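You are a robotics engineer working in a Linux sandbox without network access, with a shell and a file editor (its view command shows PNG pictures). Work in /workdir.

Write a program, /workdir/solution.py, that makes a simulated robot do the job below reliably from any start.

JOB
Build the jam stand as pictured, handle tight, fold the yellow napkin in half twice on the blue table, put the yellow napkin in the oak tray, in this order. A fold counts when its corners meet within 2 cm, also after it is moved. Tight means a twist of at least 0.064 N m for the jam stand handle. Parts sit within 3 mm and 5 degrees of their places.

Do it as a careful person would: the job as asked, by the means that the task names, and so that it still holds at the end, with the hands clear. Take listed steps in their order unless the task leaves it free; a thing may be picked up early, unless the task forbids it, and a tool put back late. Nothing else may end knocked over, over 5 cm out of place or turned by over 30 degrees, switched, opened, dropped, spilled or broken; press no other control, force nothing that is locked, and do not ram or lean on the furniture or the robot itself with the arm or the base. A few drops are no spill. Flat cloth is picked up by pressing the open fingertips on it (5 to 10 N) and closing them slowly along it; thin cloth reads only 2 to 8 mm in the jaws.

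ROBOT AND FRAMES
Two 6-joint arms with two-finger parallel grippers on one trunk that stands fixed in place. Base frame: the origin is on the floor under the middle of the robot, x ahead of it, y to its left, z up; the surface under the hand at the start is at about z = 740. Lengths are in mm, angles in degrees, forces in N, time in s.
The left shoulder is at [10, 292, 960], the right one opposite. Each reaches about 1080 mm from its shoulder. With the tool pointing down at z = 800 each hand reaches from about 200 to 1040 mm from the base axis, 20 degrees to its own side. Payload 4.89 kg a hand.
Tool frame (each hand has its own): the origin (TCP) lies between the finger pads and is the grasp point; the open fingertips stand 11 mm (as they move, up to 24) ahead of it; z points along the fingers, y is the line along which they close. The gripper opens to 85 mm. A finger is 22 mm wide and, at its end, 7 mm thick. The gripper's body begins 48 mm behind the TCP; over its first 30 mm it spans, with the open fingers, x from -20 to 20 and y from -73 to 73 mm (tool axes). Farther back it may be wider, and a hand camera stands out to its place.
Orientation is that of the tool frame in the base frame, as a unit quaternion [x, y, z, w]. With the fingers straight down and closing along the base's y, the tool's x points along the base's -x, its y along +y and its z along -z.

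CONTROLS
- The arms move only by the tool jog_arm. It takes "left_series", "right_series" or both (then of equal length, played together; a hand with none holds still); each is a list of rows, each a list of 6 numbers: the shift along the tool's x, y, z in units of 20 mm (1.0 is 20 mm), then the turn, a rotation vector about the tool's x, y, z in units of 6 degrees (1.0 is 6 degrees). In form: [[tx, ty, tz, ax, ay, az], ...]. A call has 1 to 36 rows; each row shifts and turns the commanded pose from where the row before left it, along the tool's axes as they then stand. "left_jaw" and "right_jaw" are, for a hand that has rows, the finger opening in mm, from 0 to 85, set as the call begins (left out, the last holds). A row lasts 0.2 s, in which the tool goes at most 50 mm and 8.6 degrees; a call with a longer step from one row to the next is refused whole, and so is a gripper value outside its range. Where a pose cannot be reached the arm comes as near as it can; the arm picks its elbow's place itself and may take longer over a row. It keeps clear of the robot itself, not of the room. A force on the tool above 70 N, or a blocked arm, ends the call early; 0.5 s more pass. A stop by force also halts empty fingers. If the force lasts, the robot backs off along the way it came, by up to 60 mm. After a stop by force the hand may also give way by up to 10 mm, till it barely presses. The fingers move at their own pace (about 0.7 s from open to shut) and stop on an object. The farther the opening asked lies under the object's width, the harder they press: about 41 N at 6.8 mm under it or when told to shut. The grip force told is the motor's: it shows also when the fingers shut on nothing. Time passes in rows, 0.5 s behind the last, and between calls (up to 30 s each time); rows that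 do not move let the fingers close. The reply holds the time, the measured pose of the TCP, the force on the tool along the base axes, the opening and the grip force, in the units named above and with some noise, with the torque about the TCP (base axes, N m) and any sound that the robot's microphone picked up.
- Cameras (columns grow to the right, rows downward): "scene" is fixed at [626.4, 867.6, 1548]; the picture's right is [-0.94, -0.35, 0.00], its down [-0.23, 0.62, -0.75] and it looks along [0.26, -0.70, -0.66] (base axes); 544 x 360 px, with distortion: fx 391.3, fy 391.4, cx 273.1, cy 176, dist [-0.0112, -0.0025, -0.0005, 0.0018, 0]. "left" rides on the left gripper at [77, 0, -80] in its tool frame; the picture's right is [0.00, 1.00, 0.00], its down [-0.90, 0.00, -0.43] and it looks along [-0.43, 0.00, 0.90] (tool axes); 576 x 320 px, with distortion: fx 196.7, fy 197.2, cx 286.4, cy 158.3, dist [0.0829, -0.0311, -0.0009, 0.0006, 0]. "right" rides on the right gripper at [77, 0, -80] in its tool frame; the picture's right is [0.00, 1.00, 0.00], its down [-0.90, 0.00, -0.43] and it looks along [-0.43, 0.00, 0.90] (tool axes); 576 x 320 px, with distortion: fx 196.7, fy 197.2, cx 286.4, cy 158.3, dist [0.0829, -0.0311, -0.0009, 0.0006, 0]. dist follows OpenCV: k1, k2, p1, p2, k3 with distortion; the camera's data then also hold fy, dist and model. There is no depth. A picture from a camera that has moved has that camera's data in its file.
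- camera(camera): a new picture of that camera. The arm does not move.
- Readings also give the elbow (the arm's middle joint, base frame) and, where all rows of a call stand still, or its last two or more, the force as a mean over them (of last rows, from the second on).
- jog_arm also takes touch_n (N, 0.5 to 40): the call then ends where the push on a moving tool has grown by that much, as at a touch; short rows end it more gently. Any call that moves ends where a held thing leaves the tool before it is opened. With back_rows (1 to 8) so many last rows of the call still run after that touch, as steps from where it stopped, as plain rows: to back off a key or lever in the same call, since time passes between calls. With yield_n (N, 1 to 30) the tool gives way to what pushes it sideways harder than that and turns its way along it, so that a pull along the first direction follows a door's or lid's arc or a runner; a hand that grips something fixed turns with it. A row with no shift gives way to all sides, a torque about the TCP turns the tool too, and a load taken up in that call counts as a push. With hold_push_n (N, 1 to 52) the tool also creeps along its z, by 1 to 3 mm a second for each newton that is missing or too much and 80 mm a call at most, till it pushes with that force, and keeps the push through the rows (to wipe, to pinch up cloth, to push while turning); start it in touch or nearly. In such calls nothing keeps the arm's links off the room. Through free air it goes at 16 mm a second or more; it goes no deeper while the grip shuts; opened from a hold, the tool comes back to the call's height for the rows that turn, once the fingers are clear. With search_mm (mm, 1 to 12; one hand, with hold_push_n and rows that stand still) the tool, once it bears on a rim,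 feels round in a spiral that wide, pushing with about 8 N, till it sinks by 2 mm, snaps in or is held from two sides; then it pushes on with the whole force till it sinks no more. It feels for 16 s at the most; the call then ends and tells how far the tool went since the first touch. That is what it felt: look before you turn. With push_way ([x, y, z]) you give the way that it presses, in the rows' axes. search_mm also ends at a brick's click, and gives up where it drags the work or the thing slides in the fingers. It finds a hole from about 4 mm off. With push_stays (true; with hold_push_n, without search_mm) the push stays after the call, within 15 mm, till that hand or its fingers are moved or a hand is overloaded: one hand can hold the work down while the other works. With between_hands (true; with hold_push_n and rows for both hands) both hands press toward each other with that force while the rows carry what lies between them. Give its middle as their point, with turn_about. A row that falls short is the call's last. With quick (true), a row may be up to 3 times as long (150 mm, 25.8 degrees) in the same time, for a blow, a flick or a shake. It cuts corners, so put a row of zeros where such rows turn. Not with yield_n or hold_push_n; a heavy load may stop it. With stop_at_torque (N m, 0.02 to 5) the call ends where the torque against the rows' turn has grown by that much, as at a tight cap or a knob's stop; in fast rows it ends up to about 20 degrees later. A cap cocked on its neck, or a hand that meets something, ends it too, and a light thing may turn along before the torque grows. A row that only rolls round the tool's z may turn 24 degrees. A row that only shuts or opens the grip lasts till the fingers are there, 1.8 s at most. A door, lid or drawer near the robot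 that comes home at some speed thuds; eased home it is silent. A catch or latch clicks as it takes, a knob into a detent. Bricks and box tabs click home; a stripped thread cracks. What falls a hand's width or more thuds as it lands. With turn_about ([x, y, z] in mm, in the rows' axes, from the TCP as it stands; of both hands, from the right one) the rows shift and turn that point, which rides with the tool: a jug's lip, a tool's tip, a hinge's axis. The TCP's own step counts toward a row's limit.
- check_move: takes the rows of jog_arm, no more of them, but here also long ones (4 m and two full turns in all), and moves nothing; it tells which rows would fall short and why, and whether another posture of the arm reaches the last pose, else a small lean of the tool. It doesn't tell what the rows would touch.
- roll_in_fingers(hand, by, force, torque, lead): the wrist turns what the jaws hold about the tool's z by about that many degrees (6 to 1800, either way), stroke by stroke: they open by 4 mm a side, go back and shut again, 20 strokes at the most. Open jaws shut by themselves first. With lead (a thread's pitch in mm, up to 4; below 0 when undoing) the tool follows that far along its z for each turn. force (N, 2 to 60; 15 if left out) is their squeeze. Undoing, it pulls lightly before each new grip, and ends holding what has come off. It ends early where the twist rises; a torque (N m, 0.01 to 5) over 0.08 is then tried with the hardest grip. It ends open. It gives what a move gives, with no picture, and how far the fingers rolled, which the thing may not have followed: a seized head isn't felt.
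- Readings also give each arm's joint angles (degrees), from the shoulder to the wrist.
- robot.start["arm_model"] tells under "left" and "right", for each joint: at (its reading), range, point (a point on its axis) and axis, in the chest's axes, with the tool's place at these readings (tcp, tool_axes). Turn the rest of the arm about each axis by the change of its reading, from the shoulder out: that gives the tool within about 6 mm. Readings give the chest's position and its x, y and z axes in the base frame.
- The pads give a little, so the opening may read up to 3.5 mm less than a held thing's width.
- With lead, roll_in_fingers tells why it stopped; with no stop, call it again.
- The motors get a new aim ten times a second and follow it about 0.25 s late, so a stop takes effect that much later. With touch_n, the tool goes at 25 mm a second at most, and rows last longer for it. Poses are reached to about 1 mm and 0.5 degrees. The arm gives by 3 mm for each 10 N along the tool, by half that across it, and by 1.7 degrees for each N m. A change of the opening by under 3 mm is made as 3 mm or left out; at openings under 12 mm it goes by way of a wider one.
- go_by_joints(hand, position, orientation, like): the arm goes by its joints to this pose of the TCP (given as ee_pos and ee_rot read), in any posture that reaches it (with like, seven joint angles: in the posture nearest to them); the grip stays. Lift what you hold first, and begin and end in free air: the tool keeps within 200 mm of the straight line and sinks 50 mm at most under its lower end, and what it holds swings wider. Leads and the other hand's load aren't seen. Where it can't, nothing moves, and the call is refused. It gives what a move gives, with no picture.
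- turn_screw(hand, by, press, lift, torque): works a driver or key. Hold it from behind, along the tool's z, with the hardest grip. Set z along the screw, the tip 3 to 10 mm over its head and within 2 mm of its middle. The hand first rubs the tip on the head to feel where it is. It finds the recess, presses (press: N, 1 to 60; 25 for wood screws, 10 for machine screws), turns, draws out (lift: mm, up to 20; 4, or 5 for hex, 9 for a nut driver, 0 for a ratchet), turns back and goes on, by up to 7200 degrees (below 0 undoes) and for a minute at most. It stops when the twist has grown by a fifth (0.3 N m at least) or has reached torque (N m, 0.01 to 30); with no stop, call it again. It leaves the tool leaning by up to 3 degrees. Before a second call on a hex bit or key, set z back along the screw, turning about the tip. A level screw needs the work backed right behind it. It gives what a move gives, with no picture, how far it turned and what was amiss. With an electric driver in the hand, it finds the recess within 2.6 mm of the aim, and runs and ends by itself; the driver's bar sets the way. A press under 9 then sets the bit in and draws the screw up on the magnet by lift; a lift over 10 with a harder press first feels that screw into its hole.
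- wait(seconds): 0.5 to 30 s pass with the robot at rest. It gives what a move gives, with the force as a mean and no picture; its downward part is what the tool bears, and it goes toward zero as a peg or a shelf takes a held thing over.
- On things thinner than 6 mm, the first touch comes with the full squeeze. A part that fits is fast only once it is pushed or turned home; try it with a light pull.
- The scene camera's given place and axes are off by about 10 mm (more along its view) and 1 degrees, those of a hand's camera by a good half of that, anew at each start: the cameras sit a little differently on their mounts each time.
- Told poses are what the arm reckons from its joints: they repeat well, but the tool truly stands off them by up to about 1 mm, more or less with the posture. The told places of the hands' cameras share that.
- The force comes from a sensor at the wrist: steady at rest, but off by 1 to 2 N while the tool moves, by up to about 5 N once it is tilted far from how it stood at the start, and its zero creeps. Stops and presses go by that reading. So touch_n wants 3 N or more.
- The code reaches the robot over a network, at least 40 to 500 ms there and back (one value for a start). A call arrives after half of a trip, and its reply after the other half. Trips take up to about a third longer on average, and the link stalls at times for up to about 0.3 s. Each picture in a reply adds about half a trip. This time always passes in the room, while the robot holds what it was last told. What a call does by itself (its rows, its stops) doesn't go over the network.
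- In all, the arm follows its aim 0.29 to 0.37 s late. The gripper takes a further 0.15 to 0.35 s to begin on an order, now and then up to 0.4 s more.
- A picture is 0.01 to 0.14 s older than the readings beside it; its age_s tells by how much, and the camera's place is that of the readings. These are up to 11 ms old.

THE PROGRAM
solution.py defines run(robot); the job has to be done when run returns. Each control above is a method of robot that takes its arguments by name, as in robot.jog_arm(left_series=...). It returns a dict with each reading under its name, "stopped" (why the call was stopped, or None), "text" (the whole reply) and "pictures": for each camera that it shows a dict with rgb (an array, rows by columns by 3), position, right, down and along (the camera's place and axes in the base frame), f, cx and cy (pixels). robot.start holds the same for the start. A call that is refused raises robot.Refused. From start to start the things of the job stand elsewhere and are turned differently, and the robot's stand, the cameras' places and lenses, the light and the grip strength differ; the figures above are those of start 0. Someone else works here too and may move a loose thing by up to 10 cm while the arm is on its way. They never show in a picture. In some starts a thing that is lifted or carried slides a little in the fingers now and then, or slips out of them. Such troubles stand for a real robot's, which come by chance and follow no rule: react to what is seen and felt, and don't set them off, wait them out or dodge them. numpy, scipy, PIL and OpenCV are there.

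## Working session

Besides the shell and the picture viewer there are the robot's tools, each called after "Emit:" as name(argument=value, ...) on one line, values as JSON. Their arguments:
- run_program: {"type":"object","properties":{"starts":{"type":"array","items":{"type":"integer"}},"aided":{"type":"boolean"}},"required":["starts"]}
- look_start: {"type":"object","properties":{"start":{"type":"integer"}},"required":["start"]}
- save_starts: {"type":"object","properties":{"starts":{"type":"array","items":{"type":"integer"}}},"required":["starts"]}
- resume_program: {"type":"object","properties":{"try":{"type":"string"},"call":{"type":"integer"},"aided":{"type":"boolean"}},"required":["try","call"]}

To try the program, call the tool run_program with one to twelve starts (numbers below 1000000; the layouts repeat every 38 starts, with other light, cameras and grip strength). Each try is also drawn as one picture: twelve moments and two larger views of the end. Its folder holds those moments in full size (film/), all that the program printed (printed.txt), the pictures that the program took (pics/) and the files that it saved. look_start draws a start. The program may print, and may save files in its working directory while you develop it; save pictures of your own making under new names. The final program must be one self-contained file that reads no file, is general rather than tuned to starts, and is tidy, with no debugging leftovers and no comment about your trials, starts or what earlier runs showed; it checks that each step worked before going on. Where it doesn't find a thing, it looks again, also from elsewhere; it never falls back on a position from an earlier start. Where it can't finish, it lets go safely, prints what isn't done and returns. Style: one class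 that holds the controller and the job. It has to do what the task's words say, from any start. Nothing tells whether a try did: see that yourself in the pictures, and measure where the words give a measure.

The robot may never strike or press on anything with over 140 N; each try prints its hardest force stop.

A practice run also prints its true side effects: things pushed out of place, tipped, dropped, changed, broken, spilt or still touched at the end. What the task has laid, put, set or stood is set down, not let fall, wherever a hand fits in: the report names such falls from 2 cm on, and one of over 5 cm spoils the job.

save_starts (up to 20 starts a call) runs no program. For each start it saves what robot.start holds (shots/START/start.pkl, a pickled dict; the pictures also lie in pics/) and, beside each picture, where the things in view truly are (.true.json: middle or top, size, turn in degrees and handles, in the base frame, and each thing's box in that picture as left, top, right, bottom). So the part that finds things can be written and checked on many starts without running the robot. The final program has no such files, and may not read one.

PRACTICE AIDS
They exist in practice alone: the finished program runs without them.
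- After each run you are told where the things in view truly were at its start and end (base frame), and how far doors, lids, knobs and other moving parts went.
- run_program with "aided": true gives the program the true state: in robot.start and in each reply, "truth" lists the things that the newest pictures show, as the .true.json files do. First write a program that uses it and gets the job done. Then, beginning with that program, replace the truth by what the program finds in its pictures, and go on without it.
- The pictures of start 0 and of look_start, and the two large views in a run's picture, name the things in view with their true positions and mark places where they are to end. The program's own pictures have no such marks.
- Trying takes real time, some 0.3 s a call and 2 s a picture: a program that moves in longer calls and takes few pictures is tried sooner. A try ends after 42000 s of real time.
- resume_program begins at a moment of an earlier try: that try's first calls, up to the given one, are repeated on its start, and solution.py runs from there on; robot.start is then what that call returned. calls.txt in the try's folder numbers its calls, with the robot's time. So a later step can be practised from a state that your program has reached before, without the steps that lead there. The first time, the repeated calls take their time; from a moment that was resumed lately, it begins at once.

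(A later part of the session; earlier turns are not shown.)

```bash
cd /workdir; ls runs | tail -3; grep -vE "^ +(FIT|AT|SITS)" runs/058_start3069/log.txt | cut -c1-190 | head -120; diff -r src /tmp/src_057
```

```text
057_start3070
057_start3071
058_start3069
1 R 206.2 travel<survey [809.9, -339.8, 1010.2] F [-0.15, -0.06, -0.37] w 84.8 0.0  
2 LOOK right survey
3 R 216.3 travel<survey [907.4, -399.7, 1017.7] F [0.12, -0.36, 0.27] w 84.8 0.0  
4 LOOK right survey
   PLAN marmalade [ 870.3 -135.9  740.    57.7] False 0 25
5 R 223.1 travel<take_lying<fit_part [877.8, -123.9, 863.4] F [-0.25, -0.12, -0.28] w 76.0 0.1  
6 LOOK right confirm<take_lying<fit_part
   PLAN marmalade [ 870.7 -135.8  740.    58.4] False 0 22
7 R 225.7 take_lying<fit_part [877.8, -123.9, 836.0] F [0.2, -0.5, 0.1] w 72.0 0.1  
8 R 231.7 take_lying<fit_part [878.4, -123.6, 776.0] F [-0.4, -0.3, -0.5] w 72.0 0.0  
9 R 233.4 grip<take_lying<fit_part [878.3, -123.5, 776.0] F [-0.68, -0.7, -0.16] w 56.3 38.9  
10 R 235.1 take_lying<fit_part [878.9, -125.0, 825.1] F [-0.2, -0.4, -2.1] w 56.3 38.5  
11 R 242.5 travel<put_aside<take_lying [919.6, -214.8, 802.5] F [-0.43, -0.33, -1.94] w 56.3 38.8  
12 R 243.8 touch_down<put_aside<take_lying [919.7, -214.8, 794.0] F [-0.1, -0.1, -1.8] w 56.3 38.8  
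13 R 246.8 touch_down<put_aside<take_lying [920.4, -215.3, 776.3] F [-0.3, -0.6, 0.7] w 56.3 39.0 stopped in row 12 (right hand): the force on the tool changed by as much as was asked; the c
   TOUCH -0.0
14 R 248.5 release<put_aside<take_lying [920.4, -215.3, 776.2] F [-0.28, -0.52, 0.36] w 70.4 0.0  
15 R 250.2 release<put_aside<take_lying [920.5, -215.3, 836.3] F [-0.5, -0.9, -0.7] w 70.4 0.1  
16 R 255.2 travel<survey [810.3, -339.6, 1010.2] F [-0.84, 0.03, -0.23] w 85.1 0.0  
17 LOOK right survey
18 R 259.9 travel<survey [907.5, -399.5, 1017.6] F [0.15, -0.75, -0.01] w 85.1 0.0  
19 LOOK right survey
20 R 264.8 travel<survey [784.9, -499.5, 1010.1] F [-0.45, -0.38, -0.54] w 85.1 0.0  
21 LOOK right survey
22 R 270.5 travel<survey [888.2, -200.6, 1017.5] F [0.2, -0.87, 0.01] w 85.1 0.1  
23 LOOK right survey
   PLAN marmalade [ 918.7 -201.   740.   -91.3] True 0 0
24 R 277.9 travel<take_lying<fit_part [916.7, -282.6, 835.0] F [0.96, 1.82, 0.75] w 76.3 0.0  
25 LOOK right confirm<take_lying<fit_part
   PLAN marmalade [ 918.9 -201.3  740.   -90.9] True 0 0
26 R 279.9 take_lying<fit_part [917.7, -262.5, 815.8] F [-0.3, 1.3, 0.9] w 72.4 0.0  
27 R 285.7 take_lying<fit_part [918.9, -220.0, 774.1] F [0.3, 1.2, 0.8] w 72.4 0.0  
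28 R 287.6 grip<take_lying<fit_part [918.7, -220.0, 774.1] F [0.13, 0.97, 1.2] w 55.6 37.5  
29 R 289.3 take_lying<fit_part [918.4, -255.8, 809.0] F [0.2, 1.5, -1.3] w 55.6 37.9  
30 R 295.9 travel<put_aside<fit_part [951.2, -221.0, 846.2] F [0.4, -2.7, 1.1] w 55.6 37.8 stopped in row 24 (right hand): the arm was blocked (forearm on something outside); the commanded p
HITCH Hitch('stopped in row 24 (right hand): the arm was blocked (forearm on something outside); the commanded pose is now the measured one')
31 R 301.9 travel<put_back<recover [918.3, -220.6, 805.0] F [0.4, 1.44, -0.72] w 55.6 37.3  ['hardest press of base, trunk or arm so far: 78 N', 'stops so far: 1']
32 R 303.2 touch_down<put_back<recover [919.0, -219.8, 796.5] F [0.7, 1.3, -0.4] w 55.6 37.7  ['hardest press of base, trunk or arm so far: 78 N', 'stops so far: 1']
33 R 307.0 touch_down<put_back<recover [919.3, -219.8, 774.1] F [0.1, 1.4, 1.2] w 55.6 37.7 stopped in row 16 (right hand): the force on the tool changed by as much as was asked; the command
   TOUCH 0.0
34 R 308.9 release<put_back<recover [919.3, -219.7, 774.0] F [0.54, 1.47, 0.87] w 70.0 0.0  ['hardest press of base, trunk or arm so far: 78 N', 'stops so far: 1']
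35 R 310.4 release<put_back<recover [918.7, -262.6, 816.3] F [0.2, 1.9, 0.8] w 70.0 0.0  ['hardest press of base, trunk or arm so far: 78 N', 'stops so far: 1']
36 R 312.3 withdraw<recover [918.7, -262.4, 816.3] F [0.23, 1.62, 0.99] w 84.1 0.1  ['hardest press of base, trunk or arm so far: 78 N', 'stops so far: 1']
37 R 314.9 withdraw<recover [918.3, -291.0, 1000.1] F [0.3, 1.9, 0.8] w 84.1 0.2  ['hardest press of base, trunk or arm so far: 78 N', 'stops so far: 1']
38 R 317.4 withdraw<recover [579.4, -330.4, 1039.8] F [-0.9, -0.3, 0.3] w 84.1 0.0  ['hardest press of base, trunk or arm so far: 78 N', 'stops so far: 1']
39 R 320.5 travel<survey [810.2, -339.4, 1009.2] F [-0.1, -0.13, 0.17] w 84.1 0.1  ['hardest press of base, trunk or arm so far: 78 N', 'stops so far: 1']
40 LOOK right survey
41 R 330.6 travel<survey [907.8, -399.9, 1017.3] F [0.04, -0.77, 0.65] w 84.1 0.1  ['hardest press of base, trunk or arm so far: 78 N', 'stops so far: 1']
42 LOOK right survey
43 R 335.9 travel<survey [785.7, -500.7, 1010.9] F [-0.55, -0.04, -0.42] w 84.1 0.1  ['hardest press of base, trunk or arm so far: 78 N', 'stops so far: 1']
44 LOOK right survey
45 R 341.8 travel<survey [887.5, -199.4, 1017.3] F [0.24, -0.69, 0.53] w 84.1 0.0  ['hardest press of base, trunk or arm so far: 78 N', 'stops so far: 1']
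46 LOOK right survey
   PLAN marmalade [ 917.5 -200.5  740.   -91.5] True 0 0
47 R 349.4 travel<take_lying<fit_part [916.2, -282.4, 835.1] F [0.67, 1.62, 1.01] w 76.0 0.1  ['hardest press of base, trunk or arm so far: 78 N', 'stops so far: 1']
48 LOOK right confirm<take_lying<fit_part
   PLAN marmalade [ 917.3 -200.5  740.   -90.5] True 0 0
49 R 351.4 take_lying<fit_part [917.6, -262.1, 816.3] F [0.4, 1.6, 1.5] w 72.0 0.0  ['hardest press of base, trunk or arm so far: 78 N', 'stops so far: 1']
50 R 357.1 take_lying<fit_part [917.4, -219.8, 773.5] F [0.5, 1.4, 1.2] w 72.0 0.1  ['hardest press of base, trunk or arm so far: 78 N', 'stops so far: 1']
51 R 358.8 grip<take_lying<fit_part [917.4, -219.9, 773.6] F [0.67, 1.23, 1.06] w 55.6 37.9  ['hardest press of base, trunk or arm so far: 78 N', 'stops so far: 1']
52 R 360.6 take_lying<fit_part [917.2, -254.8, 808.2] F [0.2, 2.2, -1.5] w 55.6 37.6  ['hardest press of base, trunk or arm so far: 78 N', 'stops so far: 1']
53 R 367.1 travel<put_aside<fit_part [951.8, -221.3, 845.7] F [0.1, -2.2, 0.8] w 55.6 37.8 stopped in row 24 (right hand): the arm was blocked (forearm on something outside); the commanded p
HITCH Hitch('stopped in row 24 (right hand): the arm was blocked (forearm on something outside); the commanded pose is now the measured one')
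54 R 373.1 travel<put_back<recover [917.3, -220.3, 804.9] F [0.71, 1.53, -0.82] w 55.6 38.2  ['hardest press of base, trunk or arm so far: 78 N', 'stops so far: 2']
55 R 374.4 touch_down<put_back<recover [916.4, -219.7, 795.9] F [0.5, 1.4, -0.4] w 55.6 37.9  ['hardest press of base, trunk or arm so far: 78 N', 'stops so far: 2']
56 R 377.6 touch_down<put_back<recover [918.1, -219.7, 778.0] F [1.1, 1.2, 2.4] w 55.6 37.7 stopped in row 13 (right hand): the force on the tool changed by as much as was asked; the command
   TOUCH 4.4
57 R 379.5 release<put_back<recover [918.1, -219.7, 778.0] F [1.19, 1.34, 1.18] w 70.0 0.0  ['hardest press of base, trunk or arm so far: 78 N', 'stops so far: 2']
58 R 381.3 release<put_back<recover [917.4, -262.1, 820.8] F [0.8, 1.5, 0.5] w 70.0 0.1  ['hardest press of base, trunk or arm so far: 78 N', 'stops so far: 2']
59 R 383.0 withdraw<recover [917.4, -262.1, 820.7] F [0.67, 1.47, 0.71] w 84.1 0.0  ['hardest press of base, trunk or arm so far: 78 N', 'stops so far: 2']
60 R 385.5 withdraw<recover [917.6, -289.2, 999.4] F [0.3, 1.2, 1.0] w 84.1 0.1  ['hardest press of base, trunk or arm so far: 78 N', 'stops so far: 2']
61 R 388.0 withdraw<recover [580.0, -330.0, 1040.0] F [0.4, -0.6, 0.4] w 84.1 0.1  ['hardest press of base, trunk or arm so far: 78 N', 'stops so far: 2']
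62 R 392.0 travel<survey [907.5, -400.5, 1017.9] F [0.08, -0.46, 0.74] w 84.1 0.1  ['hardest press of base, trunk or arm so far: 78 N', 'stops so far: 2']
63 LOOK right survey
64 R 401.7 travel<survey [784.3, -500.0, 1010.2] F [-0.69, -0.36, -0.3] w 84.1 0.1  ['hardest press of base, trunk or arm so far: 78 N', 'stops so far: 2']
65 LOOK right survey
66 R 408.4 travel<survey [889.5, -199.6, 1016.3] F [0.35, -0.59, 0.31] w 84.1 0.1  ['hardest press of base, trunk or arm so far: 78 N', 'stops so far: 2']
67 LOOK right survey
   PLAN marmalade [ 929.3 -200.8  740.   -90.9] True 0 0
68 R 415.8 travel<take_lying<fit_part [927.6, -282.7, 835.8] F [1.04, 1.46, 0.99] w 76.0 0.2  ['hardest press of base, trunk or arm so far: 78 N', 'stops so far: 2']
69 LOOK right confirm<take_lying<fit_part
   PLAN marmalade [ 929.3 -200.7  740.   -90.5] True 0 0
70 R 417.8 take_lying<fit_part [929.0, -263.1, 815.8] F [0.0, 1.4, 1.6] w 72.0 0.0  ['hardest press of base, trunk or arm so far: 78 N', 'stops so far: 2']
71 R 423.7 take_lying<fit_part [928.6, -220.5, 773.7] F [0.3, 1.6, 1.5] w 72.0 0.2  ['hardest press of base, trunk or arm so far: 78 N', 'stops so far: 2']
72 R 425.6 grip<take_lying<fit_part [928.6, -220.7, 773.8] F [0.68, 1.31, 1.27] w 55.6 38.2  ['hardest press of base, trunk or arm so far: 78 N', 'stops so far: 2']
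73 R 428.1 take_lying<fit_part [929.3, -256.9, 811.3] F [0.3, 1.1, 0.9] w 44.8 0.1 stopped in row 5 (right hand): the held thing left the tool; the commanded pose is now the measured one ['h
HITCH Hitch('stopped in row 5 (right hand): the held thing left the tool; the commanded pose is now the measured one')
74 R 429.8 withdraw<recover [929.4, -257.0, 811.2] F [0.43, 1.17, 0.73] w 58.9 0.1  ['hardest press of base, trunk or arm so far: 78 N', 'stops so far: 2']
75 R 432.6 withdraw<recover [928.9, -285.8, 1000.2] F [0.4, 1.7, 0.9] w 58.9 0.1  ['hardest press of base, trunk or arm so far: 78 N', 'stops so far: 2']
76 R 435.1 withdraw<recover [579.6, -330.8, 1040.1] F [0.5, -0.4, 0.2] w 58.9 0.0  ['hardest press of base, trunk or arm so far: 78 N', 'stops so far: 2']
77 R 439.2 travel<survey [785.2, -498.8, 1008.9] F [-0.13, -0.4, -0.37] w 84.8 0.1  ['hardest press of base, trunk or arm so far: 78 N', 'stops so far: 2']
78 LOOK right survey
79 R 449.4 travel<survey [887.9, -199.9, 1017.7] F [0.46, -0.72, 0.66] w 84.8 0.1  ['hardest press of base, trunk or arm so far: 78 N', 'stops so far: 2']
80 LOOK right survey
   PLAN marmalade [ 931.5 -249.5  740.   -89.7] True 0 0
81 R 457.0 travel<take_lying<fit_part [931.9, -330.6, 835.5] F [0.48, 1.37, 0.77] w 76.0 0.1  ['hardest press of base, trunk or arm so far: 78 N', 'stops so far: 2']
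82 LOOK right confirm<take_lying<fit_part
   PLAN marmalade [ 931.5 -248.2  740.   -87.1] True 0 0
83 R 459.0 take_lying<fit_part [934.9, -309.9, 815.8] F [0.5, 1.0, 1.2] w 72.0 0.0  ['hardest press of base, trunk or arm so far: 78 N', 'stops so far: 2']
84 R 464.8 take_lying<fit_part [932.7, -267.9, 773.9] F [0.5, 1.8, 1.0] w 72.0 0.1  ['hardest press of base, trunk or arm so far: 78 N', 'stops so far: 2']
85 R 466.7 grip<take_lying<fit_part [932.8, -267.9, 774.0] F [0.73, 1.5, 1.07] w 55.3 38.6  ['hardest press of base, trunk or arm so far: 78 N', 'stops so far: 2']
86 R 468.4 take_lying<fit_part [935.1, -302.9, 808.6] F [-0.1, 1.8, -1.2] w 55.3 38.6  ['hardest press of base, trunk or arm so far: 78 N', 'stops so far: 2']
87 R 474.6 travel<put_aside<fit_part [979.6, -240.1, 808.3] F [0.43, -2.57, 0.61] w 55.3 38.0  ['hardest press of base, trunk or arm so far: 78 N', 'stops so far: 2']
88 R 475.9 touch_down<put_aside<fit_part [979.7, -240.0, 802.0] F [0.8, -2.3, 1.2] w 55.3 37.7  ['hardest press of base, trunk or arm so far: 78 N', 'stops so far: 2']
89 R 478.4 touch_down<put_aside<fit_part [980.2, -240.0, 791.0] F [1.0, -2.3, 3.7] w 55.3 38.1 stopped in row 9 (right hand): the force on the tool changed by as much as was asked; the comma
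   TOUCH 7.3
90 R 480.4 release<put_aside<fit_part [980.2, -240.1, 791.0] F [0.56, -2.12, 3.44] w 70.7 0.1  ['hardest press of base, trunk or arm so far: 78 N', 'stops so far: 2']
91 R 481.9 release<put_aside<fit_part [940.5, -239.3, 831.3] F [0.3, -2.8, 2.6] w 70.7 0.0 stopped in row 4 (right hand): the arm was blocked; the commanded pose is now the measured one ['th
HITCH Hitch('stopped in row 4 (right hand): the arm was blocked; the commanded pose is now the measured one')
92 R 483.7 withdraw<recover [940.4, -239.4, 830.9] F [0.2, -2.54, 2.39] w 84.8 0.2  ['hardest press of base, trunk or arm so far: 78 N', 'stops so far: 3']
93 R 486.3 withdraw<recover [912.4, -239.3, 999.6] F [1.1, -2.6, 2.4] w 84.8 0.1  ['hardest press of base, trunk or arm so far: 78 N', 'stops so far: 3']
94 R 488.3 withdraw<recover [579.8, -330.0, 1040.4] F [0.2, -0.7, -0.4] w 84.8 0.1  ['hardest press of base, trunk or arm so far: 78 N', 'stops so far: 3']
95 R 492.3 travel<survey [888.0, -200.7, 1014.3] F [0.19, -0.83, 0.52] w 84.8 0.0  ['hardest press of base, trunk or arm so far: 78 N', 'stops so far: 3']
96 LOOK right survey
97 R 501.5 travel<survey [745.8, -199.3, 1010.2] F [-0.69, -0.16, -0.08] w 84.8 0.0  ['hardest press of base, trunk or arm so far: 78 N', 'stops so far: 3']
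98 LOOK right survey
99 R 508.1 travel<take_standing<fit_part [985.5, -240.9, 856.1] F [0.55, -0.89, 0.45] w 72.7 0.0  ['hardest press of base, trunk or arm so far: 78 N', 'stops so far: 3']
100 LOOK right confirm<take_standing<fit_part
101 R 511.9 come_down<take_standing<fit_part [986.9, -240.3, 799.7] F [-0.3, -0.7, 0.5] w 72.7 0.0  ['hardest press of base, trunk or arm so far: 78 N', 'stops so far: 3']
102 R 513.8 grip<take_standing<fit_part [986.9, -240.3, 799.9] F [0.02, -1.09, 1.15] w 56.0 38.6  ['hardest press of base, trunk or arm so far: 78 N', 'stops so far: 3']
diff -r src/c_move.py /tmp/src_057/c_move.py
146c146
<         if last is not None and (abs(last[5] - roll) > 140 or askew(S, R) > 150):
---
>         if last is not None and abs(last[5] - roll) > 140:
diff -r src/d_find.py /tmp/src_057/d_find.py
62c62
<         """Whether a lying pot is the other way round: the empty glass above its jam shows by fine lines and glints."""
---
>         """Whether a lying pot is the other way round: the empty glass above its jam shows by a faint tint."""
65,67c65,66
<         fine, coarse = (cv2.GaussianBlur(np.log(view.rgb[..., 1] + 8), (0, 0), blur) for blur in (0.7, 1.6))
<         mouth, foot = (abs(fine - coarse)[end].sum() / (end.sum() + 1) for end in (this & ~other, other & ~this))
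<         return foot > mouth
---
>         tints = [np.median(np.r_[view.contrasts['tint'][end], 0]) for end in (this & ~other, other & ~this)]
>         return tints[1] > tints[0]
```

View /workdir/runs/058_start3069/film.png

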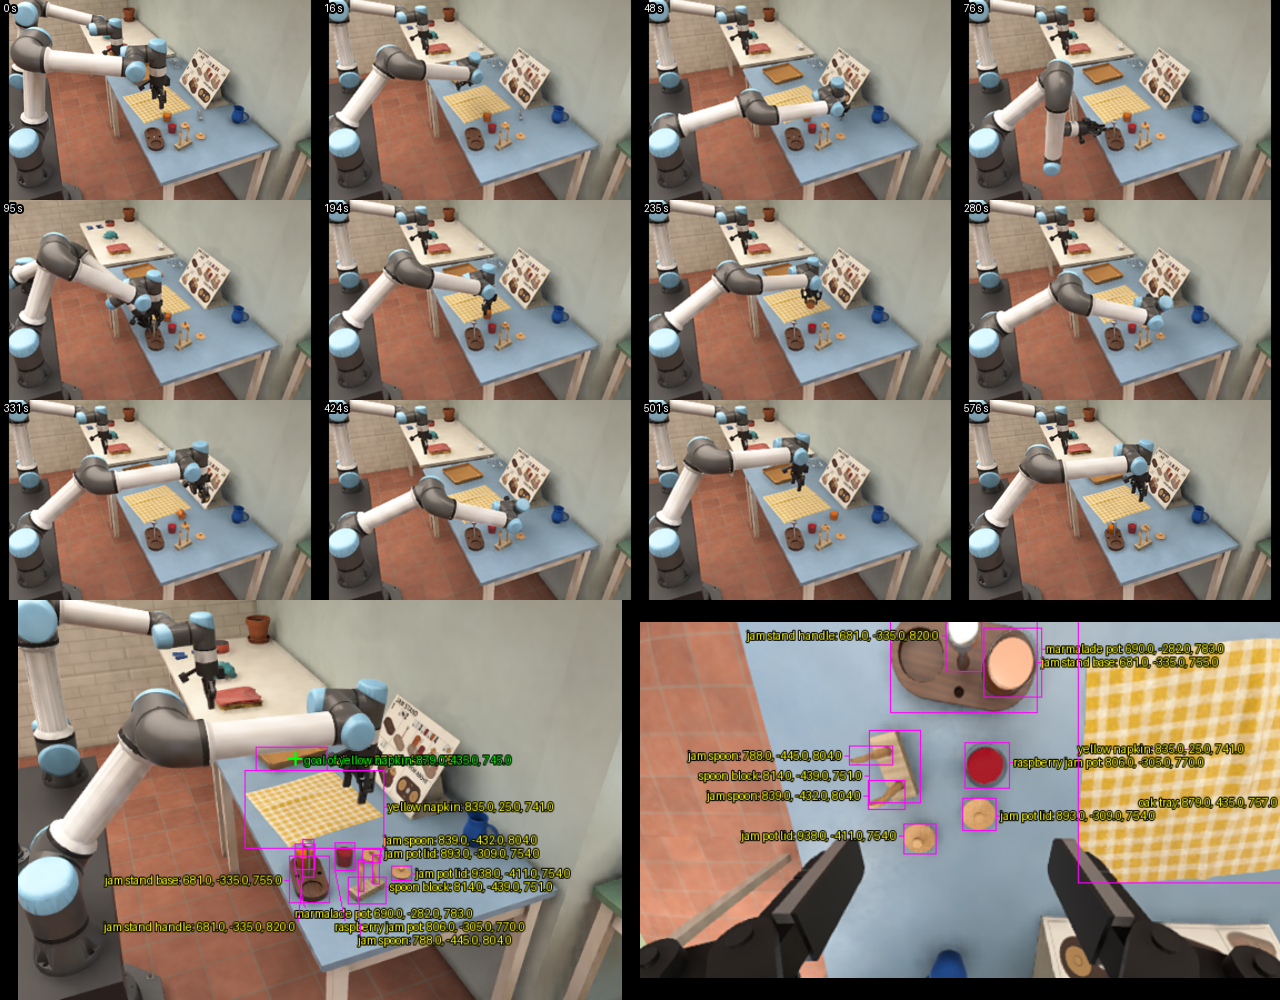

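```bash
cd /workdir; mkdir -p /tmp/src_058 && cp src/*.py /tmp/src_058/; cp /tmp/src_057/*.py src/; cp /tmp/solution_057.py solution.py
for d in runs/057_start*; do cmp solution.py $d/solution.py || echo differs $d; done; cat src/*.py | cmp - solution.py && echo "src matches"
python -m py_compile solution.py && echo compiles; wc -l solution.py; awk 'length>120' solution.py | wc -l
grep -nE "open\(|pickle|truth|Probe|base64|log\(\*|^class |^def run|print\(" solution.py; tail -4 solution.py
```

```text
src matches
compiles
1397 solution.py
0
158:class Job:
1391:                print(f'Not done: {", ".join(list(steps)[done:])} ({hitch}).')
1393:        print('The jam stand is built, and the napkin lies folded in the tray.')
1396:def run(robot):


def run(robot):
    Job(robot).do()
```

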